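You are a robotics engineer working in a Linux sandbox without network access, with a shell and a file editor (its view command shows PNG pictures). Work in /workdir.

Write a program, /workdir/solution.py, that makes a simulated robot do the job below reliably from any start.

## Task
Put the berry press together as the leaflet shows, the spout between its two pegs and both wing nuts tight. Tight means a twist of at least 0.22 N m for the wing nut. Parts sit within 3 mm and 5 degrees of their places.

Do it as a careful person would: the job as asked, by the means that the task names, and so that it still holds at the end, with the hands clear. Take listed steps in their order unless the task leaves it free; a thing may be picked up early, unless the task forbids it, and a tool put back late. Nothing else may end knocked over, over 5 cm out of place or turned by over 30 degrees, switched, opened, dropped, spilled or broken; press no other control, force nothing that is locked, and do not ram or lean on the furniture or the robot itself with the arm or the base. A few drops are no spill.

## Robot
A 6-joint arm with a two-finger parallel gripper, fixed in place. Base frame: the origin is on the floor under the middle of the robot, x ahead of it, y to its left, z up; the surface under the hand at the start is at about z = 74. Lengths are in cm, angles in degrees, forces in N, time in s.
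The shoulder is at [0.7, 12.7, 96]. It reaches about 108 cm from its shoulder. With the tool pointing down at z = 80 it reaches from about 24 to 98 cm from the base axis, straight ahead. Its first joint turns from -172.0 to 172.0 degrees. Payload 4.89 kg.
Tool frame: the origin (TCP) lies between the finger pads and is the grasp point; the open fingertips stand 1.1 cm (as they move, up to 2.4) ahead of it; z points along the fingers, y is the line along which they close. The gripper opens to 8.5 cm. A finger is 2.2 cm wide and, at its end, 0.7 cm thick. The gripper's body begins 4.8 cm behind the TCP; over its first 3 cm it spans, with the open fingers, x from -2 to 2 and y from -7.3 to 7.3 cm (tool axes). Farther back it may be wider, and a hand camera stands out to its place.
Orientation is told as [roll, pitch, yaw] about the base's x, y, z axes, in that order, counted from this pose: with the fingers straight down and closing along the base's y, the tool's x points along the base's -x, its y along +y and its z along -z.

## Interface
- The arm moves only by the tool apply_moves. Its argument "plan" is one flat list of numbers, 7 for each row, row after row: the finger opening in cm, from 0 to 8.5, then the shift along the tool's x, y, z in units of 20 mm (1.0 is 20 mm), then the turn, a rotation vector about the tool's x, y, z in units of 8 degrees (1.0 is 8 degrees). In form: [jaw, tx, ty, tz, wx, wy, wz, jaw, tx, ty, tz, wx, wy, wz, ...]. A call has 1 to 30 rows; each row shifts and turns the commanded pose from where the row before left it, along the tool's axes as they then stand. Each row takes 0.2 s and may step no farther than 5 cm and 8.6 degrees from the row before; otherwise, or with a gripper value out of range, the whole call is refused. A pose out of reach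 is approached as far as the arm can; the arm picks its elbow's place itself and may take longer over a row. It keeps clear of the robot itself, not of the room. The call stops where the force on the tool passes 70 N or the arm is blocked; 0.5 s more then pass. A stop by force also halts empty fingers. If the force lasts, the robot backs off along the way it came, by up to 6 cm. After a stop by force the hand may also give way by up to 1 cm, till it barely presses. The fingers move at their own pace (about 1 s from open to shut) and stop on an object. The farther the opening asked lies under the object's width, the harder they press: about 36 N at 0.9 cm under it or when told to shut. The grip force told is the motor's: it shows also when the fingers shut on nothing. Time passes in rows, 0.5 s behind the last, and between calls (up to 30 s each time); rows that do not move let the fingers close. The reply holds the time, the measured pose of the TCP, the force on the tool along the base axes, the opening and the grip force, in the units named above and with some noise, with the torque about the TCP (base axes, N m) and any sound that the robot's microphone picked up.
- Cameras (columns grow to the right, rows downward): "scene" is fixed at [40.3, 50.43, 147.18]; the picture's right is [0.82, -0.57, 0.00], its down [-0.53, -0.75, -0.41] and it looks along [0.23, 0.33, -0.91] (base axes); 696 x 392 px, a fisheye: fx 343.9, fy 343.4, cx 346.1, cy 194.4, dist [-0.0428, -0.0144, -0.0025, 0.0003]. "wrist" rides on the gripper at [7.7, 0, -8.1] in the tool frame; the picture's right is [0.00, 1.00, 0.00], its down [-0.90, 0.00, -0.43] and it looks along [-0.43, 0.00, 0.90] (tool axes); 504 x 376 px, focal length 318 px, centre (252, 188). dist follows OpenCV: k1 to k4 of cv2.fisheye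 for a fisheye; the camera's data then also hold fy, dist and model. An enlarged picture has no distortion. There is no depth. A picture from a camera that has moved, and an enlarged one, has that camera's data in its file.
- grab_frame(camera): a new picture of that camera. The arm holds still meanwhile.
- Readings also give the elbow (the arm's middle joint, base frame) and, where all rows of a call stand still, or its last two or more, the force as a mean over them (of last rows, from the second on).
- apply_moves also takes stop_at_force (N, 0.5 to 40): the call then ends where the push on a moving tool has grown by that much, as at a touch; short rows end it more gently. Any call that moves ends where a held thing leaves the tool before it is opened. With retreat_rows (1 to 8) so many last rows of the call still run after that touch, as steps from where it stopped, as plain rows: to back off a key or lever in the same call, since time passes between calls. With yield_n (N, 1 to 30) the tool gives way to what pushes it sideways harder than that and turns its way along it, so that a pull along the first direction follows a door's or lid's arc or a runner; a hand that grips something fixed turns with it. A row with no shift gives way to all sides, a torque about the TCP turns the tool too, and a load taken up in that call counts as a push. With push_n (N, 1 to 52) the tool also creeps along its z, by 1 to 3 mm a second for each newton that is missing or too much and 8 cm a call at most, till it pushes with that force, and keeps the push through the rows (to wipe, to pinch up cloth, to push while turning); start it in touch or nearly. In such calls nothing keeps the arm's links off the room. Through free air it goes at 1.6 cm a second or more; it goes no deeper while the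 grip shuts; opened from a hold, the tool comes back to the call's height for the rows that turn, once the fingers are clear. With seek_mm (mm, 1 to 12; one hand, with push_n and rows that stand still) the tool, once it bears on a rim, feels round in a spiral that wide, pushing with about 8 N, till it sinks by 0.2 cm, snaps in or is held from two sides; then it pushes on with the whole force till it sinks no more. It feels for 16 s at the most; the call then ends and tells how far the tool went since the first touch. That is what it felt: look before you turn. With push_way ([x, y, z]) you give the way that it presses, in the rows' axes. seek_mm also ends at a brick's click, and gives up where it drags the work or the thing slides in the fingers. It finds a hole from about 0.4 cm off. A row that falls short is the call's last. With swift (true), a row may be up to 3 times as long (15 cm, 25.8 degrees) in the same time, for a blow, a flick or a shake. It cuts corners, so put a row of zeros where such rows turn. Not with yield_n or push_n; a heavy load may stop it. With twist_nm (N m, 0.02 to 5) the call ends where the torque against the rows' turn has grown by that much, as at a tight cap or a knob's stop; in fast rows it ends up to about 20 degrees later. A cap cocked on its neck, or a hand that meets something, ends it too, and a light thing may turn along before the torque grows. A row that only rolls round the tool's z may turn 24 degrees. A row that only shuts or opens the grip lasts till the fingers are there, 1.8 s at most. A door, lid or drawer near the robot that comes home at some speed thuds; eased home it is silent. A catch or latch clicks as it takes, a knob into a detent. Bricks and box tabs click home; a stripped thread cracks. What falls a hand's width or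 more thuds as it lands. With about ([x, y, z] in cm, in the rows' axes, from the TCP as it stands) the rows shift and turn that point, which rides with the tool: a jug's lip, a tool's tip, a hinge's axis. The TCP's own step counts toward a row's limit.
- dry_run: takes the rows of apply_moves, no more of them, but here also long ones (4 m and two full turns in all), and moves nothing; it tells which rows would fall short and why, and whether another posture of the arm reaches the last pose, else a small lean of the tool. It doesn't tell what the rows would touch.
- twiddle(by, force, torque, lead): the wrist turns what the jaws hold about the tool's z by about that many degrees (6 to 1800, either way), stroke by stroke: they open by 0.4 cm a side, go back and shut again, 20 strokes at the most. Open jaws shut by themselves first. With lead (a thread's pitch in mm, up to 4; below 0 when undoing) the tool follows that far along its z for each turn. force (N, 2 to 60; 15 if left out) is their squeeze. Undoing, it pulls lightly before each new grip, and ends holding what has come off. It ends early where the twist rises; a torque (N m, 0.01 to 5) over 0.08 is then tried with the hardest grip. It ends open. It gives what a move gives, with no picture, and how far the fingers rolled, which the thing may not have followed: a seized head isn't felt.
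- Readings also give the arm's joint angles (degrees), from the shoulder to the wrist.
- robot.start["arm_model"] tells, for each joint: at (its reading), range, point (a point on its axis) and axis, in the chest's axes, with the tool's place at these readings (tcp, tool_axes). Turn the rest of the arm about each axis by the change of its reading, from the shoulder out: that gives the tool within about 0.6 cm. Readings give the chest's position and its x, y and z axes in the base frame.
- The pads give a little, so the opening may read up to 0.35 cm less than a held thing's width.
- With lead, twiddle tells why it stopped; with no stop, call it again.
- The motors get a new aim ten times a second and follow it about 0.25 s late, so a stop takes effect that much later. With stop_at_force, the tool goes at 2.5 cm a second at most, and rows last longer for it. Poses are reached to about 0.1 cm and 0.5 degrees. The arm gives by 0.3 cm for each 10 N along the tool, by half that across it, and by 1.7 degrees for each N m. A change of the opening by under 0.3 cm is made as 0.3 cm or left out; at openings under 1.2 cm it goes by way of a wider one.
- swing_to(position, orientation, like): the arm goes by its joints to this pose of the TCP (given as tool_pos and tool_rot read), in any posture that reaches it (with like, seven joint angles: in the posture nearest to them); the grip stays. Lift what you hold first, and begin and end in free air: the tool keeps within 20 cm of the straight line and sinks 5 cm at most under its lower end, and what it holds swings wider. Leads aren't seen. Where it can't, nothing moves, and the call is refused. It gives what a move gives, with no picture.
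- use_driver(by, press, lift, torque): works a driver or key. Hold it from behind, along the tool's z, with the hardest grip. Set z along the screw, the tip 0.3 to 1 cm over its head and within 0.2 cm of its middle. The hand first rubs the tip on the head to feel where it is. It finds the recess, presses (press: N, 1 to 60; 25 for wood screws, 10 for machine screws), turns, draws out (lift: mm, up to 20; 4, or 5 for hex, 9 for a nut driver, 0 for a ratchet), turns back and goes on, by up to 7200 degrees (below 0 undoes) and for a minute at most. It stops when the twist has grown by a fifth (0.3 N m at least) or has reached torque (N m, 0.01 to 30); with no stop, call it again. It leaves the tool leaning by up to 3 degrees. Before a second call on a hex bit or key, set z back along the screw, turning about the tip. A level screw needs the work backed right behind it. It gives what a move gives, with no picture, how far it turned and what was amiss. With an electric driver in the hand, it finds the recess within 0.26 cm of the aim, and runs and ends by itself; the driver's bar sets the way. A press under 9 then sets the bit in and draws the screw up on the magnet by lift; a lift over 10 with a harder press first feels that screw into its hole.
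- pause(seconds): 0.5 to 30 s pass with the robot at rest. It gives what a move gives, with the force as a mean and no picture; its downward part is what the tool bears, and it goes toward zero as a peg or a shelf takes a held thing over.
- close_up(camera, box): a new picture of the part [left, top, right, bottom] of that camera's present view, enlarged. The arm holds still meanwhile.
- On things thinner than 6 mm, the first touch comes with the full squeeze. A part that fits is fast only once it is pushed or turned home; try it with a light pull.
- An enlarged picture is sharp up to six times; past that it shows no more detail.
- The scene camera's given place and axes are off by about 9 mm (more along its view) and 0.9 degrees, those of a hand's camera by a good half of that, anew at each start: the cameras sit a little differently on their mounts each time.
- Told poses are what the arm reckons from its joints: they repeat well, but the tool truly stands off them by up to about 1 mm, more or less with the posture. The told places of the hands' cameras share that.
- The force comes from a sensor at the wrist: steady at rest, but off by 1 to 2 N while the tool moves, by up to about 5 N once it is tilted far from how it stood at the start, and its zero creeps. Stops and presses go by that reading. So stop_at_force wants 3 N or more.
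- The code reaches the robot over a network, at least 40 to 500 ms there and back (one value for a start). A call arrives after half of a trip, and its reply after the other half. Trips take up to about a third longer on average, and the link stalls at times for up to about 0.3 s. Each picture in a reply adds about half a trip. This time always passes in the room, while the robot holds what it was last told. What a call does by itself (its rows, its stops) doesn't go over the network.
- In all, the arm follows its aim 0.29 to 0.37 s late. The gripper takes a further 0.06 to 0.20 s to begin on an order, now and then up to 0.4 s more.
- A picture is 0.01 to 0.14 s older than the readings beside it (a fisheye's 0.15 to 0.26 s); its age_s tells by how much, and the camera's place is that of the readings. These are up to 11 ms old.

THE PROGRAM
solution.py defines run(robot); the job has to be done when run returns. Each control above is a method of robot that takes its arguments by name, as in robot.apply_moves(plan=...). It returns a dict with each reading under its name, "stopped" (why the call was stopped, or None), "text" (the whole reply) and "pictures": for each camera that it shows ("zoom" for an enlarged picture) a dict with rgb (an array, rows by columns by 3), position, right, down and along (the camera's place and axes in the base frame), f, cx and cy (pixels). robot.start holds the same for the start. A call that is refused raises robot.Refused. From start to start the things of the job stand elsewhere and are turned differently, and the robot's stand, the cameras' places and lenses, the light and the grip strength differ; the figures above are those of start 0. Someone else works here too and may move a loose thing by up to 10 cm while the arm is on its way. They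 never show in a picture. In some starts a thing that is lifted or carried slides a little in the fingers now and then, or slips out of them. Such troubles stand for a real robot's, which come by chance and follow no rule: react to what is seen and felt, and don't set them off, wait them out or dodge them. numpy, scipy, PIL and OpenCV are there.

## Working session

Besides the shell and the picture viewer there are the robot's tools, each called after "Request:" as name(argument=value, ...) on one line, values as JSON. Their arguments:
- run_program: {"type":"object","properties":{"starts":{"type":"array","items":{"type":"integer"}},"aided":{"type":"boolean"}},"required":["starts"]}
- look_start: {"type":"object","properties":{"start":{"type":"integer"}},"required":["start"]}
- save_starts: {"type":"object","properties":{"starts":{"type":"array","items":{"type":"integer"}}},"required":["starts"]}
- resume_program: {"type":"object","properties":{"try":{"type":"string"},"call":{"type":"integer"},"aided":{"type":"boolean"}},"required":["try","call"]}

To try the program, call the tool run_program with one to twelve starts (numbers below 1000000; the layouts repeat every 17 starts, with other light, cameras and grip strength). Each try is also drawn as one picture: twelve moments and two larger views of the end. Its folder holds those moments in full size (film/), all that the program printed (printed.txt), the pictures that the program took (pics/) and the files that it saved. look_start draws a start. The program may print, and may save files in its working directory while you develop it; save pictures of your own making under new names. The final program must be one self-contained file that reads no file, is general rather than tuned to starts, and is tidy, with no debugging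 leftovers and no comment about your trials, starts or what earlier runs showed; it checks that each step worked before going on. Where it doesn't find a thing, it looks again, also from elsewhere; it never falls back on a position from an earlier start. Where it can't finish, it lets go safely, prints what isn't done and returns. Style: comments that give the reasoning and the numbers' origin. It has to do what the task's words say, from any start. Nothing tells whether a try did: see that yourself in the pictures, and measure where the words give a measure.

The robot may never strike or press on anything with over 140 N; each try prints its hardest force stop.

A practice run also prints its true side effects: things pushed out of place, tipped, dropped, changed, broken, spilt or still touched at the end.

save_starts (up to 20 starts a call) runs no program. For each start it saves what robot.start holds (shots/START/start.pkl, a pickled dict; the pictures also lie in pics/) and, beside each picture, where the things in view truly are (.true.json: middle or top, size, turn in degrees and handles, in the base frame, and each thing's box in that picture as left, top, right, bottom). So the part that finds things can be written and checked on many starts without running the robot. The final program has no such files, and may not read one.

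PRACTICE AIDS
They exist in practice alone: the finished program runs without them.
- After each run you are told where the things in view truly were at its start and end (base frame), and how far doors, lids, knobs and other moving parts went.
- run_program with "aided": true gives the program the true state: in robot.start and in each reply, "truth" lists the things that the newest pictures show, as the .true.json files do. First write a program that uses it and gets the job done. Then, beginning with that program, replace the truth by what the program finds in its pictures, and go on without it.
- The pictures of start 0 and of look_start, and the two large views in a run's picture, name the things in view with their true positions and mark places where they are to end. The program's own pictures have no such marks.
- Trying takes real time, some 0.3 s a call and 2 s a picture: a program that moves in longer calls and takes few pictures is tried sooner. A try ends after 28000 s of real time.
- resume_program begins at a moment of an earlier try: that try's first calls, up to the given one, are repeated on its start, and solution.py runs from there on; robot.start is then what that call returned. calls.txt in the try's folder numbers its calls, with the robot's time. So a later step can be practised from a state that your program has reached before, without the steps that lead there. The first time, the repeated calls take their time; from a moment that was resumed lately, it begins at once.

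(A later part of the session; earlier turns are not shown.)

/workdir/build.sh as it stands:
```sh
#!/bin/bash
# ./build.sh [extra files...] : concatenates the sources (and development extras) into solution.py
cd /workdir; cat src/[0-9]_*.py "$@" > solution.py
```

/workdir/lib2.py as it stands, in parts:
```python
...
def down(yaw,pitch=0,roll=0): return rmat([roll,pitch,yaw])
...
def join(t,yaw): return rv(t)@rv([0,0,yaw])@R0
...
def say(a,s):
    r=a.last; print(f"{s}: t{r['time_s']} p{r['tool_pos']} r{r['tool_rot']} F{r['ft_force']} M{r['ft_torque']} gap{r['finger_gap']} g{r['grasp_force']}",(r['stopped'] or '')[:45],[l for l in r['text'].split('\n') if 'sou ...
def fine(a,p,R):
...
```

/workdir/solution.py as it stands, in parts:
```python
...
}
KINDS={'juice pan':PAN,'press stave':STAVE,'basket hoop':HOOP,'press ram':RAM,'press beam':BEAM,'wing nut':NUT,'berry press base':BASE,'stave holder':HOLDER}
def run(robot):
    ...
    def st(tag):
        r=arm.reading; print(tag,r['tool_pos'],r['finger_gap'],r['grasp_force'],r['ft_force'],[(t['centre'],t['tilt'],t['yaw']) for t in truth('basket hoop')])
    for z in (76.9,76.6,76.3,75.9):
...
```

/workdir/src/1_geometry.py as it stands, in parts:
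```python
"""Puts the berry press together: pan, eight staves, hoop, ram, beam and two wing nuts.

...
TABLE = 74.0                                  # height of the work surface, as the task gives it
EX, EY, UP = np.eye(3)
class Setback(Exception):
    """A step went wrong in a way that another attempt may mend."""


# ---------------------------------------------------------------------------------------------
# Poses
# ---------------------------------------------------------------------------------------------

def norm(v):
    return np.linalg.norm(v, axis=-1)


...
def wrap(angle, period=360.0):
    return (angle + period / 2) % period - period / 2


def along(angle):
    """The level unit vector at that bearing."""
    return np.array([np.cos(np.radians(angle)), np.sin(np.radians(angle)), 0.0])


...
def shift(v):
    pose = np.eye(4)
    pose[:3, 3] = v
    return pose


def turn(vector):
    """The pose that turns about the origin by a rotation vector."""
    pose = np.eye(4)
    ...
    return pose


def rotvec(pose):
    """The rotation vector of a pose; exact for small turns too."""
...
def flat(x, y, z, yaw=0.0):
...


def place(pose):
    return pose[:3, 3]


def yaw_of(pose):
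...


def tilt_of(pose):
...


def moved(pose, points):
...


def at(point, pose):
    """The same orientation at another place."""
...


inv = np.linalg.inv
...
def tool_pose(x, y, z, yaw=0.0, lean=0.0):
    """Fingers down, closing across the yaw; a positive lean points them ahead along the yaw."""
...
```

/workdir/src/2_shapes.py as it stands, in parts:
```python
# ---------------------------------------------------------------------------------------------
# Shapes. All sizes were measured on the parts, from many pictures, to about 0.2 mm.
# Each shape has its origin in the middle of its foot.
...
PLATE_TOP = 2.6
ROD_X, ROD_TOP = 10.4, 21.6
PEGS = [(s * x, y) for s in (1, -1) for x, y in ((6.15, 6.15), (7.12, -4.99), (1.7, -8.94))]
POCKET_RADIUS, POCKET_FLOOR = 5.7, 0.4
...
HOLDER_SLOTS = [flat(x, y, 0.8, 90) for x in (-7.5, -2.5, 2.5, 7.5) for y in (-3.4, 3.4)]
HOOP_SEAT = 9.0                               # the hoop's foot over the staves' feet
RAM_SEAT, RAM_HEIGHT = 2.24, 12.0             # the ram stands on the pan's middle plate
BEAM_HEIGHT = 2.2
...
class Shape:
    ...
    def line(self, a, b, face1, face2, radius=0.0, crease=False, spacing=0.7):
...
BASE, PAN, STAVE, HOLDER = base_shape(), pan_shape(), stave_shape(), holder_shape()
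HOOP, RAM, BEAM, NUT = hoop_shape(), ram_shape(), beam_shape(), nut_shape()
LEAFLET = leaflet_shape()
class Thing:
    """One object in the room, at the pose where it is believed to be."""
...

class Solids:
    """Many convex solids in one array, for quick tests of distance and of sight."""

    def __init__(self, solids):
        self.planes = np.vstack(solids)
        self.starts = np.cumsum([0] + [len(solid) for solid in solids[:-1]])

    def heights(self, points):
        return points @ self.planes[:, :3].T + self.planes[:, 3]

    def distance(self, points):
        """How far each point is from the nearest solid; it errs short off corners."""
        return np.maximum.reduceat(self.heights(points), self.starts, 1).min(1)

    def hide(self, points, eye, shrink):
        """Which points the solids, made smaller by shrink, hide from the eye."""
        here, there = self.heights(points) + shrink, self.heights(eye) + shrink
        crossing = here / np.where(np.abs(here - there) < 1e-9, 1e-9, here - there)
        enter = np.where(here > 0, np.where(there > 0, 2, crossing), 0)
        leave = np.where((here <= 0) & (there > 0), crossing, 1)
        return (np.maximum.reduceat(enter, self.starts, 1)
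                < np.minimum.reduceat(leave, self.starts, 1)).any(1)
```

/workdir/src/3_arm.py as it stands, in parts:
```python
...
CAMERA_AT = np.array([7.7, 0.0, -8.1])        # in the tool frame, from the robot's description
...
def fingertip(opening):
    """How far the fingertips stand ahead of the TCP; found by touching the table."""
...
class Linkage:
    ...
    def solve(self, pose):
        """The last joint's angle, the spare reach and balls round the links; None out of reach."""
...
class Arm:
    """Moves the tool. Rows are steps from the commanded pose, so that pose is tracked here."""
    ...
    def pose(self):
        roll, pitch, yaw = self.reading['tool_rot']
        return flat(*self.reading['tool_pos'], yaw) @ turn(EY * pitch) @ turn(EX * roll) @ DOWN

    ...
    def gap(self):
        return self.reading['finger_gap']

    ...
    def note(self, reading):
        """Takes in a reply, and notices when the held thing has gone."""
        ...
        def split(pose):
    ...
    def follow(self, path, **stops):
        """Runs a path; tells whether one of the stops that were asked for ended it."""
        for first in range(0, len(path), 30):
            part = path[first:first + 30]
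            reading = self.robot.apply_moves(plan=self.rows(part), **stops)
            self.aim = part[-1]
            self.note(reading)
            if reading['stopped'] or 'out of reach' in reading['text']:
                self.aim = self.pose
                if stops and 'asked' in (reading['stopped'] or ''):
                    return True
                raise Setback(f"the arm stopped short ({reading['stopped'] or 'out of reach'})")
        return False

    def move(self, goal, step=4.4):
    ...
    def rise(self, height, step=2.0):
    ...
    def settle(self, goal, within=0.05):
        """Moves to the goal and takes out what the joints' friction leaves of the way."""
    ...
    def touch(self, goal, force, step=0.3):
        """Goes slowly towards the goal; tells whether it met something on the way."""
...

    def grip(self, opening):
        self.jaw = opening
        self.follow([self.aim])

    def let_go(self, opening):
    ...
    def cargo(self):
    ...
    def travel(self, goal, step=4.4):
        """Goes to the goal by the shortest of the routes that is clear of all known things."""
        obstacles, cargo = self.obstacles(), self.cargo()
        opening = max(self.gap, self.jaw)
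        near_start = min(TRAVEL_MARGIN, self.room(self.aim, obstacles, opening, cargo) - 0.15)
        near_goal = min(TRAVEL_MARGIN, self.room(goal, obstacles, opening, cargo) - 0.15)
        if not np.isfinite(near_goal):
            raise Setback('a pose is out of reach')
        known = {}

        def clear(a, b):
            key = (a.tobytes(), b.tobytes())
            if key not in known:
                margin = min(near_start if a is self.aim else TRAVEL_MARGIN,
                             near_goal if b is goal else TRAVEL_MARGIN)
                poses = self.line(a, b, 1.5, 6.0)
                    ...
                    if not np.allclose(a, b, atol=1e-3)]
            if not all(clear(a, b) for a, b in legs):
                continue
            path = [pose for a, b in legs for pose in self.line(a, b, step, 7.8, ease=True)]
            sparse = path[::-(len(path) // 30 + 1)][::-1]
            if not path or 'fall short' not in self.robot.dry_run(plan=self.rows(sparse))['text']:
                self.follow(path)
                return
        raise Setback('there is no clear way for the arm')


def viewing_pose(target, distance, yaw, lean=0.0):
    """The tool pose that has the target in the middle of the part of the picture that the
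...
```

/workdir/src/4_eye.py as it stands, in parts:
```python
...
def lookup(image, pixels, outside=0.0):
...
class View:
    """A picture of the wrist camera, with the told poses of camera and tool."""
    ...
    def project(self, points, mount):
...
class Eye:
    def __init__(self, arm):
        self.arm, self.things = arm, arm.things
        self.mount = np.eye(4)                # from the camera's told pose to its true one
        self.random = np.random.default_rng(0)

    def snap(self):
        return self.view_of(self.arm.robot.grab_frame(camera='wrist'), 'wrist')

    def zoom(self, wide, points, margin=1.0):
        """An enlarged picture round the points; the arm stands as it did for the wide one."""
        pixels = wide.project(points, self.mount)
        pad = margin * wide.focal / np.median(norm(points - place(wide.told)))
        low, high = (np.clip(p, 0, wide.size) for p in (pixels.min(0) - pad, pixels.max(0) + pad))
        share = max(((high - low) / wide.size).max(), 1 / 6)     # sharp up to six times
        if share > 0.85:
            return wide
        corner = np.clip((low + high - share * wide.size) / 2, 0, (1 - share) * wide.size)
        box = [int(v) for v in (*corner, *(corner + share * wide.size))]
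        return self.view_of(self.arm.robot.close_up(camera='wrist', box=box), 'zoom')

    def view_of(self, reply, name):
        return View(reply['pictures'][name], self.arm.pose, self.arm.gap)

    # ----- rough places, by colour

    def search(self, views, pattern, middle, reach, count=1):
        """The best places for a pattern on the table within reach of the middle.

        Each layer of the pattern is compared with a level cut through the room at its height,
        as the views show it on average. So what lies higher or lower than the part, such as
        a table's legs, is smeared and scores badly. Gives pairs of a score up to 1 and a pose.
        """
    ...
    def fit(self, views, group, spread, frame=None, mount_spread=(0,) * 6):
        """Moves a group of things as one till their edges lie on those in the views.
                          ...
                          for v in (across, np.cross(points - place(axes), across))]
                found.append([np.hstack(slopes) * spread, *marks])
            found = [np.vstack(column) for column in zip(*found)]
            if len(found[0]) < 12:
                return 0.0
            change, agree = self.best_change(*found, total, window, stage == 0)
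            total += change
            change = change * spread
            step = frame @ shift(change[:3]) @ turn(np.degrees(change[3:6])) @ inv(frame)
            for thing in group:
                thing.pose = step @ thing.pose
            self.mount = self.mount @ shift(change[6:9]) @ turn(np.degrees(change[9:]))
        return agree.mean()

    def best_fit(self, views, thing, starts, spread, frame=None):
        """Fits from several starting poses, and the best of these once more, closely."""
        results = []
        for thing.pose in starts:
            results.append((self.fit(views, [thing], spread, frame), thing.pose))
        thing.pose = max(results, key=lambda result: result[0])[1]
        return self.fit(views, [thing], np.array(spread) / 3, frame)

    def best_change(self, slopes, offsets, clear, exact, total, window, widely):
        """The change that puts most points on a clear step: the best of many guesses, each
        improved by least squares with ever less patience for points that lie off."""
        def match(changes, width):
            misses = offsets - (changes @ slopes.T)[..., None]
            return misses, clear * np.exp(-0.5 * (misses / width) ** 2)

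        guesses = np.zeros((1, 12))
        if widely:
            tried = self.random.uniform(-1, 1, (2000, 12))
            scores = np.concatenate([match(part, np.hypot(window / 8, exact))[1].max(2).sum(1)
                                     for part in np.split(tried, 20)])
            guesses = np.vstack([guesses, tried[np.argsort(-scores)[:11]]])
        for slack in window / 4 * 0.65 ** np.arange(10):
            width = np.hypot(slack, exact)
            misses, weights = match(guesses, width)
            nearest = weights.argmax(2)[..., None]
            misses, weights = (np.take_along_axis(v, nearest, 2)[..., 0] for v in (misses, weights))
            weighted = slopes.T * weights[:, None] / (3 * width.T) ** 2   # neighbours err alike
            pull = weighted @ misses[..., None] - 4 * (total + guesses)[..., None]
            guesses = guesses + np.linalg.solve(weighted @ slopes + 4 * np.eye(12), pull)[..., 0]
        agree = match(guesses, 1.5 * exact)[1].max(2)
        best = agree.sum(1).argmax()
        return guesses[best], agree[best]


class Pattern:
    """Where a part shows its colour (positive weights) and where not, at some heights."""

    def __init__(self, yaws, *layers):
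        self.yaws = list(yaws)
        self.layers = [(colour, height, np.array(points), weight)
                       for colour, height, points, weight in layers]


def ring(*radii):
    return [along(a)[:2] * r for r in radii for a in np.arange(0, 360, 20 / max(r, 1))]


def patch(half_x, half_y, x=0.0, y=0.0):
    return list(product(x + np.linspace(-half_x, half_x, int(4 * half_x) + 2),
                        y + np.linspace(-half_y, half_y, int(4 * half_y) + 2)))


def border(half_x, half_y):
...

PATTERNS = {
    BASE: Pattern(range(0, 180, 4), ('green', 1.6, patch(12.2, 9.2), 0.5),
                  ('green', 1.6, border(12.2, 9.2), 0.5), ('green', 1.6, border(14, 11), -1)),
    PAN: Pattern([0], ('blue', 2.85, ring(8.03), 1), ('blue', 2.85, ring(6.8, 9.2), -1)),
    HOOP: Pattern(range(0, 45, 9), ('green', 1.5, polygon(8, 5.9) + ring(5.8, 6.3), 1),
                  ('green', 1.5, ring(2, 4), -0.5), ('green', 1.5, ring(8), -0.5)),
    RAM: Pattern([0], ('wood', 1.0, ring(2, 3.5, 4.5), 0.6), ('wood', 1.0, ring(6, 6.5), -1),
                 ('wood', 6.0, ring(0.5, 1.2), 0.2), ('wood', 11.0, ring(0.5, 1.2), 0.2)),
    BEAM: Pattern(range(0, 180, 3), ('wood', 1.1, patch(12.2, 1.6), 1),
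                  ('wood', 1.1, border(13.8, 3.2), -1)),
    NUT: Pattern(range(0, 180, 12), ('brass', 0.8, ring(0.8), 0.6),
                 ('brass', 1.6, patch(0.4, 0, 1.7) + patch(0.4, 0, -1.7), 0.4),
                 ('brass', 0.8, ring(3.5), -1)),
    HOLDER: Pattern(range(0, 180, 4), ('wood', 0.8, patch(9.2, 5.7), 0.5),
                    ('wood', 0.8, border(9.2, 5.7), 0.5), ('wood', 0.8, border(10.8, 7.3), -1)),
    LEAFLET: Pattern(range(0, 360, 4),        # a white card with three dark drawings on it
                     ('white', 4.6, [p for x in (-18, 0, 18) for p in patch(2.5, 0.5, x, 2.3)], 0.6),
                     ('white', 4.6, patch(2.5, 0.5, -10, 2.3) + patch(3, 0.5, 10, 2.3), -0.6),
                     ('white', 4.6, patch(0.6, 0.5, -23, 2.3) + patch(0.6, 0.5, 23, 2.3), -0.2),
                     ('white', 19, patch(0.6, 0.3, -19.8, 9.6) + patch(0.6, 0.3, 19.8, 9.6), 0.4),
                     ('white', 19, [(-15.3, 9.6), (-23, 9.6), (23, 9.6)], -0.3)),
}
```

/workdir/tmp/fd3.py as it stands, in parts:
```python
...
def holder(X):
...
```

View /workdir/tmp/m.png

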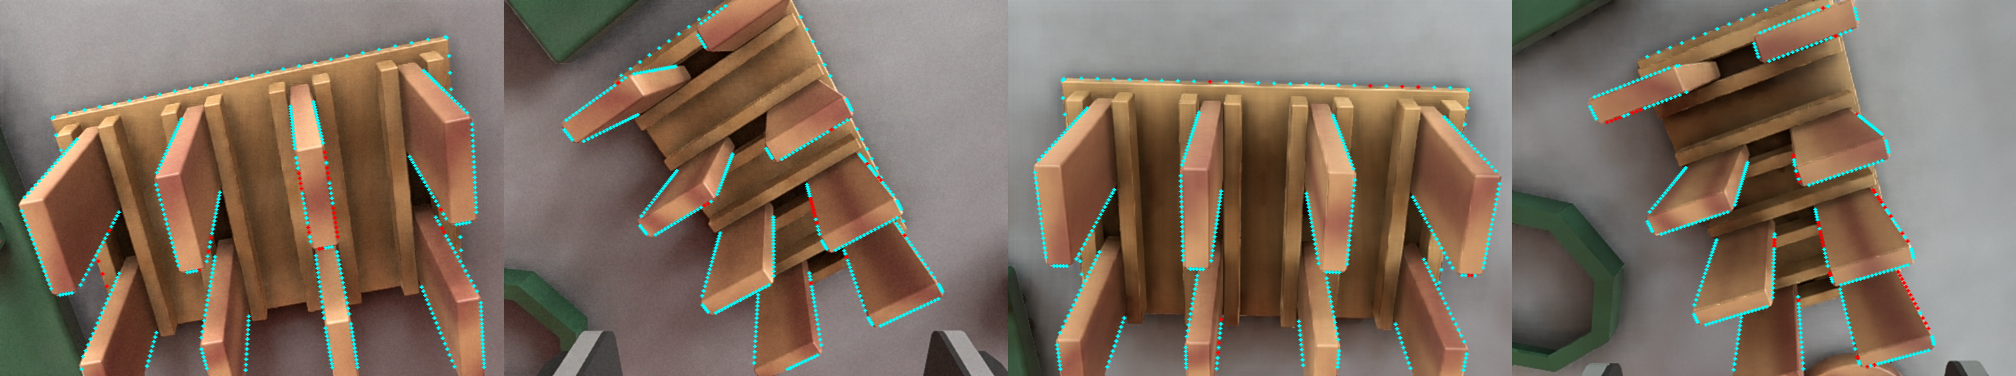

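```bash
cd /workdir; python3 - <<'E'
s=open('src/4_eye.py').read()
a=s.index('    def snap(self):'); b=s.index('    # ----- rough places')
s=s[:a]+'''    def snap(self):
        self.wide = self.view_of(self.arm.robot.grab_frame(camera='wrist'), 'wrist')
        return self.wide

    def zoom(self, points, margin=1.0):
        """A picture of the points, enlarged as far as they allow."""
        wide = self.wide                      # any earlier picture tells how the camera sits
        points = moved(wide.tool @ inv(self.arm.pose), points)
        pixels = wide.project(points, self.mount)
        pad = margin * wide.focal / np.median(norm(points - place(wide.told)))
        low, high = (np.clip(p, 0, wide.size) for p in (pixels.min(0) - pad, pixels.max(0) + pad))
        share = max(((high - low) / wide.size).max(), 1 / 6)     # sharp up to six times
        if share > 0.85:
            return self.snap()
        corner = np.clip((low + high - share * wide.size) / 2, 0, (1 - share) * wide.size)
        box = [int(v) for v in (*corner, *(corner + share * wide.size))]
        return self.view_of(self.arm.robot.close_up(camera='wrist', box=box), 'zoom')

    def view_of(self, reply, name):
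        return View(reply['pictures'][name], self.arm.pose, self.arm.gap)

'''+s[b:]
s=s.replace('''        self.random = np.random.default_rng(0)
''','''        self.random = np.random.default_rng(0)
        self.wide = None
''')
a=s.index('class Pattern:'); b=s.index('def ring(')
s=s[:a]+'''class Pattern:
    """Where a part shows its colour (positive weights) and where not, at some heights.

    The search tries the yaws. Colour leaves some doubt, so the edges are then fitted from
    each of the variants, which are poses of the part in the pattern's frame.
    """

    def __init__(self, yaws, variants, *layers):
        self.yaws, self.variants = list(yaws), variants
        self.layers = [(colour, height, np.array(points), weight)
                       for colour, height, points, weight in layers]


def turns(period=360, step=360):
    return [turn(UP * yaw) for yaw in range(0, period, step)]


'''+s[b:]
a=s.index('PATTERNS = {')
s=s[:a]+'''PATTERNS = {
    BASE: [Pattern(range(0, 180, 4), turns(), ('green', 1.6, patch(12.2, 9.2), 0.5),
                   ('green', 1.6, border(12.2, 9.2), 0.5), ('green', 1.6, border(14, 11), -1))],
    PAN: [Pattern([0], turns(360, 15), ('blue', 2.85, ring(8.03), 1),
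                  ('blue', 2.85, ring(6.8, 9.2), -1))],
    HOOP: [Pattern([0], turns(45, 9), ('green', 1.5, ring(5.8, 6.3), 1),
                   ('green', 1.5, ring(2, 4), -0.5), ('green', 1.5, ring(8), -0.5))],
    RAM: [Pattern([0], turns(), ('wood', 1.0, ring(2, 3.5, 4.5), 0.6),
                  ('wood', 1.0, ring(6, 6.5), -1), ('wood', 6.0, ring(0.5, 1.2), 0.2),
                  ('wood', 11.0, ring(0.5, 1.2), 0.2))],
    BEAM: [Pattern(range(0, 180, 3), [shift(EX * x) for x in (-2.4, -1.2, 0, 1.2, 2.4)],
                   ('wood', 1.1, patch(12.2, 1.6), 1), ('wood', 1.1, border(13.8, 3.2), -1))],
    NUT: [Pattern(range(0, 180, 12), turns(180, 20), ('brass', 0.8, ring(0.8), 0.6),
                  ('brass', 1.6, patch(0.4, 0, 1.7) + patch(0.4, 0, -1.7), 0.4),
                  ('brass', 0.8, ring(3.5), -1))],
    HOLDER: [Pattern(range(0, 180, 4), turns(), ('wood', 0.8, patch(9.2, 5.7), 0.5),
                     ('wood', 0.8, border(9.2, 5.7), 0.5), ('wood', 0.8, border(10.8, 7.3), -1))],
    STAVE: [],
    LEAFLET: [Pattern(range(0, 360, 4), turns(),    # a white card with three dark drawings
                      ('white', 4.6, [p for x in (-18, 0, 18) for p in patch(2.5, 0.5, x, 2.3)], 0.6),
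                      ('white', 4.6, patch(2.5, 0.5, -10, 2.3) + patch(3, 0.5, 10, 2.3), -0.6),
                      ('white', 4.6, patch(0.6, 0.5, -23, 2.3) + patch(0.6, 0.5, 23, 2.3), -0.2),
                      ('white', 19, patch(0.6, 0.3, -19.8, 9.6) + patch(0.6, 0.3, 19.8, 9.6), 0.4),
                      ('white', 19, [(-15.3, 9.6), (-23, 9.6), (23, 9.6)], -0.3))],
}
'''
a=s.index('    def best_fit'); b=s.index('    def best_change')
s=s[:a]+'''    def best_fit(self, views, group, starts, spread, frame=None):
        """Fits from several poses of the first thing, and the best result once more, closely."""
        results = []
        for start in starts:
            carry(group, start)
            results.append((self.fit(views, group, spread, frame), group[0].pose))
        carry(group, max(results, key=lambda result: result[0])[1])
        return self.fit(views, group, np.array(spread) / 3, frame)

'''+s[b:]
s=s.replace('''            step = frame @ shift(change[:3]) @ turn(np.degrees(change[3:6])) @ inv(frame)
            for thing in group:
                thing.pose = step @ thing.pose
''','''            step = frame @ shift(change[:3]) @ turn(np.degrees(change[3:6])) @ inv(frame)
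            carry(group, step @ group[0].pose)
''')
open('src/4_eye.py','w').write(s)
s=open('src/2_shapes.py').read()
s=s.replace('''class Solids:''','''def carry(group, pose):
    """Gives the first thing a new pose; the others keep their places on it."""
    step = pose @ inv(group[0].pose)
    for thing in group:
        thing.pose = step @ thing.pose


class Solids:''')
open('src/2_shapes.py','w').write(s)
E
cat > src/5_scene.py <<'E'
# ---------------------------------------------------------------------------------------------
# Finding the things
# ---------------------------------------------------------------------------------------------

LIKELY = 0.35                                 # colour score; a part gives 0.5 to 0.9
SURE = 0.68                                   # share of edges found; a right fit gives about 0.9
MOVED_BY = 13.0                               # someone may move a thing by 10 cm


class Scene:
    """What is where, and the ways of looking that keep it known."""

    def __init__(self, arm):
        self.arm, self.things, self.eye = arm, arm.things, Eye(arm)
        self.base = self.holder = None
        self.press, self.stock = [], []       # the base and what is on it; staves in the holder

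    def all_of(self, shape):
        return [thing for thing in self.things if thing.shape is shape]

    def survey(self, offset=0):
        """Pictures of all the table in reach, from two arcs over everything that stands there."""
        arm, views = self.arm, []
        if self.things:
            arm.travel(tool_pose(*(along(self.bearing) * 48)[:2], TABLE + 44, self.bearing))
        else:
            arm.move(at(place(arm.aim) * [1, 1, 0] + UP * (TABLE + 41), arm.aim))
        arm.grip(8.5)
        bearings = np.arange(-75, 76, 30) * (-1 if self.bearing > 0 else 1) + offset
        for radius, height, lean, arc in ((48, 44, 0, bearings), (66, 42, 18, bearings[::-1])):
            for angle in arc:
                try:
                    arm.travel(tool_pose(*(along(angle) * radius)[:2], TABLE + height, angle, lean))
                except Setback:
                    continue                  # the neighbouring pictures overlap this one
                views.append(self.eye.snap())
        return views

    @property
    def bearing(self):
        return bearing(place(self.arm.aim))

    def discover(self):
        """Finds every part roughly, learns how the camera sits, and then finds them better."""
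        wanted = [('base', BASE, 1), ('pan', PAN, 1), ('stave holder', HOLDER, 1),
                  ('hoop', HOOP, 1), ('ram', RAM, 1), ('beam', BEAM, 1), ('wing nut', NUT, 2),
                  ('leaflet', LEAFLET, 1)]
        views = []
        for offset in (0, 15):
            views += self.survey(offset)
            found = [(score, Thing(name, shape, pose)) for name, shape, count in wanted
                     for score, pose in self.eye.search(views, PATTERNS[shape][0], [35, 0], 95, count)]
            missing = [thing.name for score, thing in found if score < LIKELY]
            if not missing:
                break
        if 'base' in missing or 'stave holder' in missing:
            raise Setback('not found: ' + ', '.join(missing))
        self.things += [thing for _, thing in found]
        self.base, self.holder = self.all_of(BASE) + self.all_of(HOLDER)
        self.press = [self.base]
        self.stock = [Thing('stave', STAVE, self.holder.pose @ slot) for slot in HOLDER_SLOTS]
        self.things += self.stock
        self.calibrate()
        for _, thing in found[1:]:
            near = sorted(views, key=lambda view: norm(place(view.tool) - place(thing.pose)))[:5]
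            self.fit_on_table(near, thing, thing.pose, PATTERNS[thing.shape][0], 1.5)

    def calibrate(self):
        """Seen from all round, the base tells its own pose and that of the camera on its mount."""
        base, eye, views = self.base, self.eye, []
        for distance, side, lean in ((42, 0, 20), (38, -60, -10), (42, -130, 15), (34, 0, -10),
                                     (38, 60, 15), (42, 130, -10)):
            self.face([base], distance, side, lean)
            views.append(eye.zoom(base.points(), 2.0))
        eye.fit(views, [base], (1.2, 1.2, 0, 0, 0, 3), mount_spread=(0.8, 0.8, 1, 0.8, 0.8, 0.8))
        if eye.fit(views, [base], (0.2, 0.2, 0, 0, 0, 0.5), mount_spread=(0.3,) * 6) < 0.5:
            raise Setback('the base does not look as it should')

        def paint_at_pegs(pose):              # the pegs are bare metal, and not placed evenly
            pegs = moved(pose, [[(x, y, PLATE_TOP + z) for x, y in PEGS] for z in (0.4, 0.8, 1.2)])
            return sum(lookup(view.colour('green'), view.project(pegs, eye.mount), 0.5).sum()
                       for view in views)
        base.pose = min((base.pose @ half for half in turns(360, 180)), key=paint_at_pegs)

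    def face(self, group, distance=38, side=0, lean=5):
        """Brings the camera to where it sees the things best, near the asked side and lean."""
        points = np.vstack([thing.points() for thing in group])
        middle = (points.min(0) + points.max(0)) / 2
        obstacles, hiding = self.arm.obstacles(), self.arm.obstacles(skip=group)
        options = []
        for farther, aside, tipped in product((0, 6), (0, 30, -30, 60, -60), (0, 12, -12, 24, 36)):
            pose = viewing_pose(middle, distance + farther, bearing(middle) + side + aside,
                                lean + tipped)
            if self.arm.room(pose, obstacles, 8.5, self.arm.cargo()) > 2:
                hidden = hiding.hide(points[::4] + 0.3 * UP, moved(pose, CAMERA_AT), 0).mean()
                options.append((3 * hidden + farther / 10 + abs(aside) / 60 + abs(tipped) / 40, pose))
        for _, pose in sorted(options, key=lambda option: option[0])[:5]:
            try:
                self.arm.travel(pose)
            except NoWay:
                continue
            if self.arm.held is None and self.arm.jaw < 8.5:
                self.arm.grip(8.5)
            return
        raise Setback(f'the camera finds no place to see the {group[0].name} from')

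    def group_of(self, thing):
        if thing is self.holder:
            return [thing] + self.stock
        return self.press if thing is self.base else [thing]

    def fit_on_table(self, views, thing, pose, pattern, reach=0.8):
        yaw = np.degrees(1.2 * reach / np.percentile(norm(thing.shape.edges[:, :2]), 80))
        return self.eye.best_fit(views, self.group_of(thing), [pose @ v for v in pattern.variants],
                                 (reach, reach, 0, 0, 0, min(yaw, 14)))

    def candidates(self, views, thing, middle, reach):
        """Places where the colours hint at the thing, best first, but not those of its twins."""
        twins = [other for other in self.all_of(thing.shape) if other is not thing]
        found = [(score, pose, pattern) for pattern in PATTERNS[thing.shape]
                 for score, pose in self.eye.search(views, pattern, middle, reach, 2)
                 if score > LIKELY and all(norm((twin.middle() - place(pose))[:2]) > 2 for twin in twins)]
        return sorted(found, key=lambda candidate: -candidate[0])[:3]

    def locate(self, thing):
        """Finds a thing on the table exactly: where it was, from several sides, then anywhere."""
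        group, last = self.group_of(thing), thing.pose
        for side in (0, 60, -60, None, 0, 60):
            if side is None:
                for _, pose, pattern in self.candidates(self.survey(15), thing, [35, 0], 95)[:1]:
                    carry(group, pose @ pattern.variants[0])
                    last = thing.pose
                continue
            self.face(group, 38, side)
            for _, pose, pattern in self.candidates([self.eye.snap()], thing, thing.middle(), MOVED_BY):
                if thing is self.base:        # it looks the same turned round, but wasn't turned
                    pose = min((pose @ half for half in turns(360, 180)),
                               key=lambda option: norm(rotvec(option @ inv(last))))
                carry(group, pose @ pattern.variants[0])
                if norm((thing.pose - last)[:2, 3]) > 5:
                    self.face(group, 38, side)
                outline = []
                for variant in pattern.variants:
                    carry(group, pose @ variant)
                    outline += [member.points() for member in group]
                if self.fit_on_table([self.eye.zoom(np.vstack(outline))], thing, pose, pattern) > SURE:
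                    return
            carry(group, last)
        raise Setback(f'the {thing.name} is not to be found')

    def track(self, views):
        """Fits the press anew: it may have been pushed, and each posture errs in its own way."""
        before, steady = self.base.pose, self.press[:2]       # base and pan
        support = self.eye.best_fit(views, steady, [before], (0.45, 0.45, 0.15, 0, 0, 1.5))
        after = self.base.pose
        carry(steady, before)
        if support > 0.55:
            carry(self.press, after)
        return support > 0.55

    def fit_held(self, views):
        """Fits the held part. Flat pads let it slide along them and swivel between them."""
        arm, thing = self.arm, self.arm.held
        support = self.eye.best_fit(views, [thing], [thing.pose], (0.8, 0.15, 0.8, 2, 7, 1.5), arm.pose)
        if support > 0.55:
            arm.hold = inv(arm.pose) @ thing.pose
        thing.pose = arm.pose @ arm.hold
        return support > 0.55

    def inspect(self, parts, sides=(-50, 50), distance=34):
        """Fits parts that are on the press, freely. Gives those that aren't where believed."""
        views = []
        for side in sides:
            self.face(parts, distance, side, 15)
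            views.append(self.eye.zoom(np.vstack([part.points() for part in parts]), 3.0))
        if not self.track(views):
            self.locate(self.base)
            raise Setback('the press has moved')
        return [part for part in parts if self.eye.best_fit(
            views, [part], [part.pose], (0.6, 0.6, 0.5, 4, 4, 3), shift(part.middle())) < 0.55]


E
cat > src/6_job.py <<'E'
# ---------------------------------------------------------------------------------------------
# Holding and placing
# ---------------------------------------------------------------------------------------------

HOVER = 6.0                                   # height over a grip from which it is checked
PITCH = 0.15                                  # of the rods' thread
THREAD_START = 19.9                           # over the table: a nut slides down the rod so far
TIGHT = 0.42                                  # N m at rest; the task's 0.22 plus the sensor's noise


class Grip:
    """A way to hold a part: the tool's pose in the part's frame, and the finger openings.

    tip is where the middle of the fingertips' edge goes when the tool is upright. A leaning
    tool is raised and put ahead, so that the lower corner of that edge takes its place.
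    """

    def __init__(self, tip, yaw, lean, width, before, after, squeeze=0.0, cost=0.0):
        slant = np.sin(np.radians(lean))
        tip = np.array(tip) + along(yaw) * 1.3 * slant + UP * 1.1 * abs(slant)
        self.pose = tool_pose(*tip, yaw, lean) @ shift(-UP * fingertip(width))
        self.width, self.before, self.after, self.squeeze = width, before, after, squeeze
        self.cost = cost + abs(lean) / 30


def leans(most):
    return range(-most, most + 1, 15)


GRIPS = {
    # One finger in a stave's pocket and one outside the rim: the rim alone gives too little hold.
    PAN: [Grip(along(a) * 7.3 + UP * 1.68, a + side, lean, 2.04, 2.5, 2.4)
          for a in range(0, 360, 45) for side in (90, -90) for lean in leans(15)],
    # By the faces, or by the edges where a rod leaves no room for a finger.
    STAVE: [Grip(UP * 8.6, yaw, lean, 1.0, 2.6, 1.8) for yaw in (0, 180) for lean in leans(15)]
    + [Grip(UP * 8.7, yaw, lean, 3.8, 4.8, 4.6, cost=0.3) for yaw in (90, 270) for lean in leans(15)],
    # From within: the backs of the wide open fingers just bear on the lip, and it hangs level.
    HOOP: [Grip(UP * 1.0, yaw, lean, 8.48, 7.0, 7.0, squeeze=8.5)
           for yaw in range(0, 360, 45) for lean in leans(15)],
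    RAM: [Grip(UP * 9.35, yaw, lean, 3.2, 5.5, 4.5) for yaw in range(0, 360, 30) for lean in leans(30)],
    # Off its middle, so that the camera sees one of the holes.
    BEAM: [Grip(UP * 0.4 - along(yaw) * 4, yaw, lean, 3.6, 5.5, 5.0)
           for yaw in (0, 180) for lean in leans(30)],
    # By the hub, with the wings between the fingers; or by the wing tips.
    NUT: [Grip(UP * 0.38, yaw + off, lean, 2.16, 3.8, 3.8, cost=abs(off) / 50)
          for yaw in (0, 180) for off in (0, 22, -22) for lean in leans(45)]
    + [Grip(UP * 0.9, yaw, lean, 4.9, 6.2, 6.0, cost=1.0) for yaw in (90, 270) for lean in leans(45)],
}


class Seat:
    """Where a part goes: poses that are all as good, in the frame of the thing that bears it.

    entry is how far over its seat the part first meets something, and slack how much higher
    than its seat it may come to a stop.
    """

    def __init__(self, bearer, poses, entry, force, slack=0.25):
        self.bearer, self.poses, self.entry = bearer, poses, entry
        self.force, self.slack = force, slack

    def pose(self, index=0, height=0.0):
        return shift(UP * height) @ self.bearer.pose @ self.poses[index]

    def miss(self, part):
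        """How far the part's middle is from its place, and by what angle it is turned."""
        middle = inv(part.pose) @ np.r_[part.middle(), 1]
        return min(((norm((part.pose - self.pose(k)) @ middle), norm(rotvec(part.pose @ inv(self.pose(k)))))
                    for k in range(len(self.poses))), key=lambda miss: miss[1])


class Job:
    def __init__(self, robot):
        self.arm = Arm(robot, [])
        self.scene = Scene(self.arm)
        self.eye = self.scene.eye
        self.seen = []                        # things that had a close look since the last setback
        self.grip = None

    # ----- taking and putting

    def ease(self, poses, obstacles, opening):
        """How comfortably the hand fits at these poses: up to 2, and below 0 if it doesn't."""
        room = min(self.arm.room(pose, obstacles, opening) for pose in poses)
        return min(room, 1) + min(map(self.arm.ease, poses)) if room > 0.05 else -np.inf

    def choose(self, part, seat, grips=None):
        """The grip and the index of the seat's pose that leave most room at both ends."""
        obstacles = self.arm.obstacles([part], floor=0)
        at_seat = self.arm.obstacles([part, seat.bearer] if part.shape is NUT else [part], floor=0)
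        best, choice = -np.inf, None
        for grip in grips or GRIPS[part.shape]:
            grasp = part.pose @ grip.pose
            taking = self.ease([grasp, shift(UP * HOVER) @ grasp], obstacles, grip.before)
            for index in range(len(seat.poses)) if taking + 2 - grip.cost > best else []:
                poses = [seat.pose(index, height) @ grip.pose for height in (0, seat.entry + 2)]
                score = taking + self.ease(poses, at_seat, max(grip.after, grip.width)) - grip.cost
                if score > best:
                    best, choice = score, (grip, index)
        return choice

    def take(self, part, grip):
        arm = self.arm
        arm.travel(shift(UP * HOVER) @ part.pose @ grip.pose)
        arm.grip(grip.before)
        if self.eye.best_fit([self.eye.zoom(part.points())], [part], [part.pose],
                             (0.5, 0.5, 0, 0, 0, 0 if part.shape is RAM else 4)) < 0.6:
            raise Setback(f'the {part.name} is not where it was')
        grasp = part.pose @ grip.pose
        arm.settle(shift(UP * 3) @ grasp)
        if arm.touch(grasp, 8, 0.5) and arm.pose[2, 3] > grasp[2, 3] + 0.3:
            raise Setback(f'the fingers met something over the {part.name}')
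        arm.settle(grasp, 0.08)
        arm.grip(grip.squeeze)
        if abs(arm.gap - grip.width) > 0.35:
            arm.grip(grip.before)
            raise Setback(f'the fingers missed the {part.name}')
        arm.held, arm.hold, arm.width, self.grip = part, inv(grip.pose), arm.gap, grip
        for group in (self.scene.stock, self.scene.press, self.seen):
            if part in group:
                group.remove(part)
        arm.rise(4.0, 1.2)

    def aim_at(self, seat, index):
        """Hovers over the seat, and looks at it and at the part until the two are in line."""
        arm, scene, part = self.arm, self.scene, self.arm.held
        for look in range(4):
            goal = seat.pose(index, seat.entry + 1.5) @ inv(arm.hold)
            if look == 0 or norm(place(goal) - place(arm.aim)) > 1.5:
                arm.travel(goal, 3.0)
            else:
                arm.move(goal, 1.0)
            before = part.pose
            views = [self.eye.snap()]
            if not scene.fit_held(views):
                raise Setback(f'the {part.name} does not hang in the fingers as it should')
            if not scene.track(views):
                scene.locate(scene.base)
                continue
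            off = moved(part.pose @ inv(seat.pose(index, seat.entry + 1.5)), part.points()) - part.points()
            if norm(off).max() < 0.45:
                return
        raise Setback(f'the {part.name} does not come in line with its place')

    def put(self, seat, index):
        """Lowers the held part into its seat, by feel, and lets go only when it is down."""
        arm, part = self.arm, self.arm.held
        for _ in range(3):
            self.aim_at(seat, index)
            arm.settle(seat.pose(index, seat.entry + 0.4) @ inv(arm.hold))
            arm.touch(seat.pose(index, -0.35) @ inv(arm.hold), seat.force)
            short = part.pose[2, 3] - seat.pose(index)[2, 3]
            if short < seat.slack:
                part.pose = seat.pose(index)
                arm.let_go(self.grip.after)
                arm.rise(4.0, 1.5)
                return
            print(f'the {part.name} stopped {short:.1f} cm short; trying again')
            arm.rise(seat.entry + 1.5 - short, 1.0)
        raise Setback(f'the {part.name} does not go in')

    def find(self, part):
        subject = self.scene.holder if part in self.scene.stock else part
        if subject not in self.seen:
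            self.scene.locate(subject)
            self.seen.append(subject)

    def mount(self, part, seat):
        self.find(part)
        choice = self.choose(part, seat)
        if choice is None:
            raise Setback(f'there is no way to hold the {part.name}')
        self.take(part, choice[0])
        self.put(seat, choice[1])
        self.scene.press.append(part)

    def check(self, part, seat):
        if self.scene.inspect([part]):
            raise Setback(f'the {part.name} is not on the press')
        distance, angle = seat.miss(part)
        print(f'{part.name}: {distance:.2f} cm and {angle:.1f} degrees from its place')

    # ----- the steps of the leaflet

    def fit_pan(self):
        pan, seat = self.scene.all_of(PAN)[0], Seat(self.scene.base, [shift(UP * PLATE_TOP)], 1.6, 8)
        self.mount(pan, seat)
        self.check(pan, seat)

    def pocket(self, angle):
        poses = [shift(along(angle) * POCKET_RADIUS + UP * POCKET_FLOOR) @ turn(UP * (angle + side))
                 for side in (90, -90)]
        return Seat(self.scene.all_of(PAN)[0], poses, 2.3, 6)

    def fit_stave(self, angle):
        seat = self.pocket(angle)
        self.mount(self.scene.stock[0], seat)

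    def fit_hoop(self):
        hoop = self.scene.all_of(HOOP)[0]
        seat = Seat(self.scene.all_of(PAN)[0], [shift(UP * (POCKET_FLOOR + HOOP_SEAT)) @ t
                                                for t in turns(360, 45)], 2.0, 10, 1.0)
        self.mount(hoop, seat)
        self.check(hoop, seat)

    def fit_ram(self):
        ram = self.scene.all_of(RAM)[0]
        seat = Seat(self.scene.all_of(PAN)[0], [shift(UP * RAM_SEAT) @ t for t in turns(360, 30)], 9.5, 6)
        self.mount(ram, seat)
        self.check(ram, seat)

    def fit_beam(self):
        beam, height = self.scene.all_of(BEAM)[0], PLATE_TOP + RAM_SEAT + RAM_HEIGHT
        seat = Seat(self.scene.base, [shift(UP * height) @ t for t in turns(360, 180)], ROD_TOP - height, 6)
        self.mount(beam, seat)
        self.check(beam, seat)

    def fit_nut(self, k):
        nut, x = self.scene.all_of(NUT)[k], ROD_X * (1, -1)[k]
        seat = Seat(self.scene.base, [flat(x, 0, THREAD_START, yaw) for yaw in range(0, 360, 20)],
                    ROD_TOP - THREAD_START, 5)
        self.mount(nut, seat)

    def screw(self, nut, angle):
        """Turns a nut clockwise by up to the angle, in half turns. Tells whether it is tight."""
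        arm, beam_top = self.arm, self.scene.all_of(BEAM)[0].pose[2, 3] + BEAM_HEIGHT

        def grasp(yaw):                       # the fingertips stay 0.5 cm clear of the beam
            return tool_pose(*place(nut.pose)[:2], max(nut.pose[2, 3] + 2.8, beam_top + 2.95), yaw)

        heading = arm.linkage.heading(grasp(0))
        yaw = heading + 75 + wrap(yaw_of(nut.pose) - heading - 75, 180)
        arm.travel(shift(UP * 3.5) @ grasp(yaw))
        arm.grip(6.0)
        arm.settle(shift(UP * 2.5) @ grasp(yaw))
        if arm.touch(grasp(yaw), 6):
            raise Setback('the fingers met something over a wing nut')
        while True:
            arm.settle(grasp(yaw), 0.07)
            idle = arm.reading['ft_torque'][2]
            arm.grip(0.0)
            if abs(arm.gap - 2.16) > 0.45:
                arm.grip(6.0)
                raise Setback('the fingers missed a wing nut')
            start, stroke = arm.roll, min(angle, 180)
            near = nut.pose[2, 3] - beam_top < 0.25
            tight = arm.twist(stroke, PITCH, 6 if near else 18, twist_nm=0.3)
            while tight and abs(arm.rest()['ft_torque'][2] - idle) < TIGHT:
                tight = arm.roll < 160
                if tight:
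                    arm.twist(7, PITCH, 3.5)
            turned = arm.roll - start
            nut.pose = nut.pose @ flat(0, 0, -PITCH * turned / 360, -turned)
            arm.grip(6.0)
            angle, yaw = angle - turned, yaw - turned
            if tight or angle < 10:
                arm.rise(4.0, 1.5)
                return tight
            arm.twist(-180, 0, 22.5)
            yaw += 180

    def run(self):
        scene = self.scene
        scene.discover()
        self.fit_pan()
        for angle in (0, 180, 90, 45, 135, 225, 315, 270):
            self.fit_stave(angle)
        scene.inspect(scene.all_of(STAVE))
        self.fit_hoop()
        self.fit_ram()
        self.fit_beam()
        nuts, beam = scene.all_of(NUT), scene.all_of(BEAM)[0]
        for k, nut in enumerate(nuts):
            self.fit_nut(k)
            self.screw(nut, (THREAD_START - PLATE_TOP - RAM_SEAT - RAM_HEIGHT - BEAM_HEIGHT) / PITCH * 360)
        for nut in (nuts[1], nuts[0], nuts[1]):
            print(self.screw(nut, 900))
        scene.inspect([beam] + nuts)


def run(robot):
    Job(robot).run()
E
python3 - <<'E'
s=open('/workdir/src/3_arm.py').read()
s=s.replace('''    def grip(self, opening):''','''    def twist(self, angle, pitch, step, **stops):
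        """Rolls about the tool's axis, clockwise from above, and follows a thread down."""
        shares = np.linspace(0, angle, int(np.ceil(abs(angle) / step)) + 1)[1:]
        return self.follow([self.aim @ flat(0, 0, pitch * a / 360, a) for a in shares], **stops)

    def rest(self):
        """A reading whose forces are means, taken after they have settled."""
        self.note(self.robot.pause(seconds=1.5))
        return self.reading

    def grip(self, opening):''')
s=s.replace("raise Setback('a pose is out of reach')","raise NoWay('a pose is out of reach')").replace("raise Setback('there is no clear way for the arm')","raise NoWay('there is no clear way for the arm')")
open('/workdir/src/3_arm.py','w').write(s)
s=open('/workdir/src/1_geometry.py').read()
s=s.replace('''another attempt may mend."""

''','''another attempt may mend."""


class NoWay(Setback):
    """A move was not begun, since the arm has no clear way."""

''')
open('/workdir/src/1_geometry.py','w').write(s)
s=open('/workdir/src/5_scene.py').read()
s=s.replace('''                except Setback:
                    continue                  # the neigh''','''                except NoWay:
                    continue                  # the neigh''')
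open('/workdir/src/5_scene.py','w').write(s)
E
cat > dev/hooks.py <<'E'

# ======================= development hooks =======================
import pickle, traceback, time as _time
KINDS={'juice pan':PAN,'press stave':STAVE,'basket hoop':HOOP,'press ram':RAM,'press beam':BEAM,'wing nut':NUT,'berry press base':BASE,'stave holder':HOLDER,'leaflet':LEAFLET}
DEV=dict(views=[],fits=[],truth=[],calls=0,job=None)
def _log(*a):
    print(f"[{DEV['calls']} {DEV['job'].arm.reading['time_s']:.0f}s v{len(DEV['views'])-1}]",*a)
class _Robot:
    def __init__(s,r): s.r=r; s.start=r.start; s.Refused=r.Refused
    def __getattr__(s,n):
        f=getattr(s.r,n)
        def g(**k):
            DEV['calls']+=1; r=f(**k)
            if r.get('pictures') and 'truth' in r: DEV['truth']=r['truth']
            if n!='dry_run':
                t=r['text']; known=('time_s','tool_','ft_','finger_gap','grasp_force','joint','elbow','chest')
                extra=[l for l in t.split('\n') if l and not l.startswith(known)]
                if n=='apply_moves' and extra: _log('   >',' | '.join(extra)[:230],r['tool_pos'],r['ft_force'],r['ft_torque'][2],r['finger_gap'])
            return r
        return g
_view_of=Eye.view_of
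def view_of(s,reply,name):
    v=_view_of(s,reply,name); p=reply['pictures'][name]; v.no=len(DEV['views']); v.truth=reply.get('truth',[])
    DEV['views'].append(dict(pic=dict(p,rgb=cv2.imencode('.jpg',p['rgb'],[1,97])[1]),tool=v.tool,gap=s.arm.gap,truth=v.truth)); return v
Eye.view_of=view_of
def true_mid(th):
    c=np.vstack(th.shape.corners); m=(c.min(0)+c.max(0))/2
    if th.shape is PAN: m=np.array([0,-1.8,1.42])
    return moved(th.pose,m)
def versus(th,truth):
    T=[t for t in truth if KINDS.get(t['name']) is th.shape]
    if not T: return ''
    m=true_mid(th); t=min(T,key=lambda t:norm(m-t['centre'])); per={HOOP:45,RAM:1e-3,PAN:360,BASE:360}.get(th.shape,180)
    e=m-t['centre']; return f"err({e[0]:.2f},{e[1]:.2f},{e[2]:.2f} w{wrap(yaw_of(th.pose)-t['yaw'],per):.1f} t{tilt_of(th.pose):.1f}/{t['tilt']})"
_best_fit=Eye.best_fit
def best_fit(s,views,group,starts,spread,frame=None):
    rec=dict(views=[v.no for v in views],group=[s.things.index(g) for g in group],things=[(t.name,[k for k,v in KINDS.items() if v is t.shape][0],t.pose) for t in s.things],starts=starts,spread=spread,frame=frame,mount=s.mount)
    b=group[0].pose; q=_best_fit(s,views,group,starts,spread,frame); rec['result']=[g.pose for g in group]; DEV['fits'].append(rec)
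    d=inv(frame if frame is not None else shift(place(b))); d=d@group[0].pose@inv(b)@inv(d)
    _log(f"  fit{len(DEV['fits'])-1} {group[0].name}{'+' if len(group)>1 else ''} {q:.2f} by",np.round(place(d),2),np.round(rotvec(d),1),versus(group[0],views[-1].truth)); return q
Eye.best_fit=best_fit
def report(truth=None):
    job=DEV['job']; truth=truth or DEV['truth']; B=job.scene.base.pose; out=[]
    tb=[t for t in truth if t['name']=='berry press base']
    if tb: B=at(np.r_[tb[0]['centre'][:2],TABLE],B) if norm((place(B)-tb[0]['centre'])[:2])>.15 else B
    for t in truth:
        p=moved(inv(B),t['centre']); S=KINDS.get(t['name']); w=t['yaw']-yaw_of(B)
        if abs(p[0])>12 or abs(p[1])>9 or S is BASE: continue
        if S is STAVE:
            a=round(bearing(p)/45)*45; e=p-along(a)*5.7; out.append(f"s{a%360}({e@along(a):.2f},{e@along(a+90):.2f},{p[2]-8.5:.1f} t{t['tilt']})")
        else:
            e=p-{PAN:[0,-1.8,4.02],HOOP:[0,0,13.15],RAM:[0,0,10.84],BEAM:[0,0,17.94],NUT:[np.sign(p[0])*10.4,0,20.26]}.get(S,0)
            out.append(f"{t['name'].split()[-1]}({e[0]:.2f},{e[1]:.2f},{e[2]:.2f} w{wrap(w,{HOOP:45,BEAM:180,PAN:360}.get(S,1e-3)):.0f} t{t['tilt']})")
    _log('TRUE',' '.join(sorted(out)))
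def _wrap(cls,name,after=None):
    f=getattr(cls,name)
    def g(s,*a,**k):
        _log(name,*[getattr(x,'name',x) for x in a if isinstance(x,(Thing,int,float))]); r=f(s,*a,**k)
        if after: after(s,r,*a)
        return r
    setattr(cls,name,g)
def _chosen(s,r,part,seat,*a):
    if r: g=part.pose@r[0].pose; _log(f'  grip w{r[0].width} cost {r[0].cost:.1f} at',np.round(place(g),1),'roll',round(s.arm.linkage.solve(g)[0]),'seat',r[1])
_wrap(Job,'choose',_chosen); _wrap(Job,'take'); _wrap(Job,'put'); _wrap(Job,'screw'); _wrap(Scene,'locate'); _wrap(Scene,'inspect',lambda *a:report()); _wrap(Scene,'calibrate',lambda s,r:_log('  base',versus(s.base,DEV['truth']),np.round(place(s.eye.mount),2),np.round(rotvec(s.eye.mount),2)))
_init=Job.__init__
def init(s,robot): _init(s,robot); DEV['job']=s
Job.__init__=init
_run=run
def run(robot):
    t0=_time.process_time()
    try: _run(_Robot(robot))
    except Exception: print(traceback.format_exc()[-900:])
    try:
        r=robot.grab_frame(camera='wrist'); T=r.get('truth',[]); r=robot.grab_frame(camera='scene'); T+=[t for t in r.get('truth',[]) if t not in T]
        if T: report(T)
    except Exception as e: print('no report',e)
    pickle.dump(dict(views=DEV['views'],fits=DEV['fits'],start={k:v for k,v in robot.start.items() if k!='pictures'}),open('log.pkl','wb')); print(f'cpu {_time.process_time()-t0:.0f}s')
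E
./build.sh dev/hooks.py; python3 -c "exec(open('solution.py').read())"; wc -l solution.py
```

```text
1469 solution.py
```

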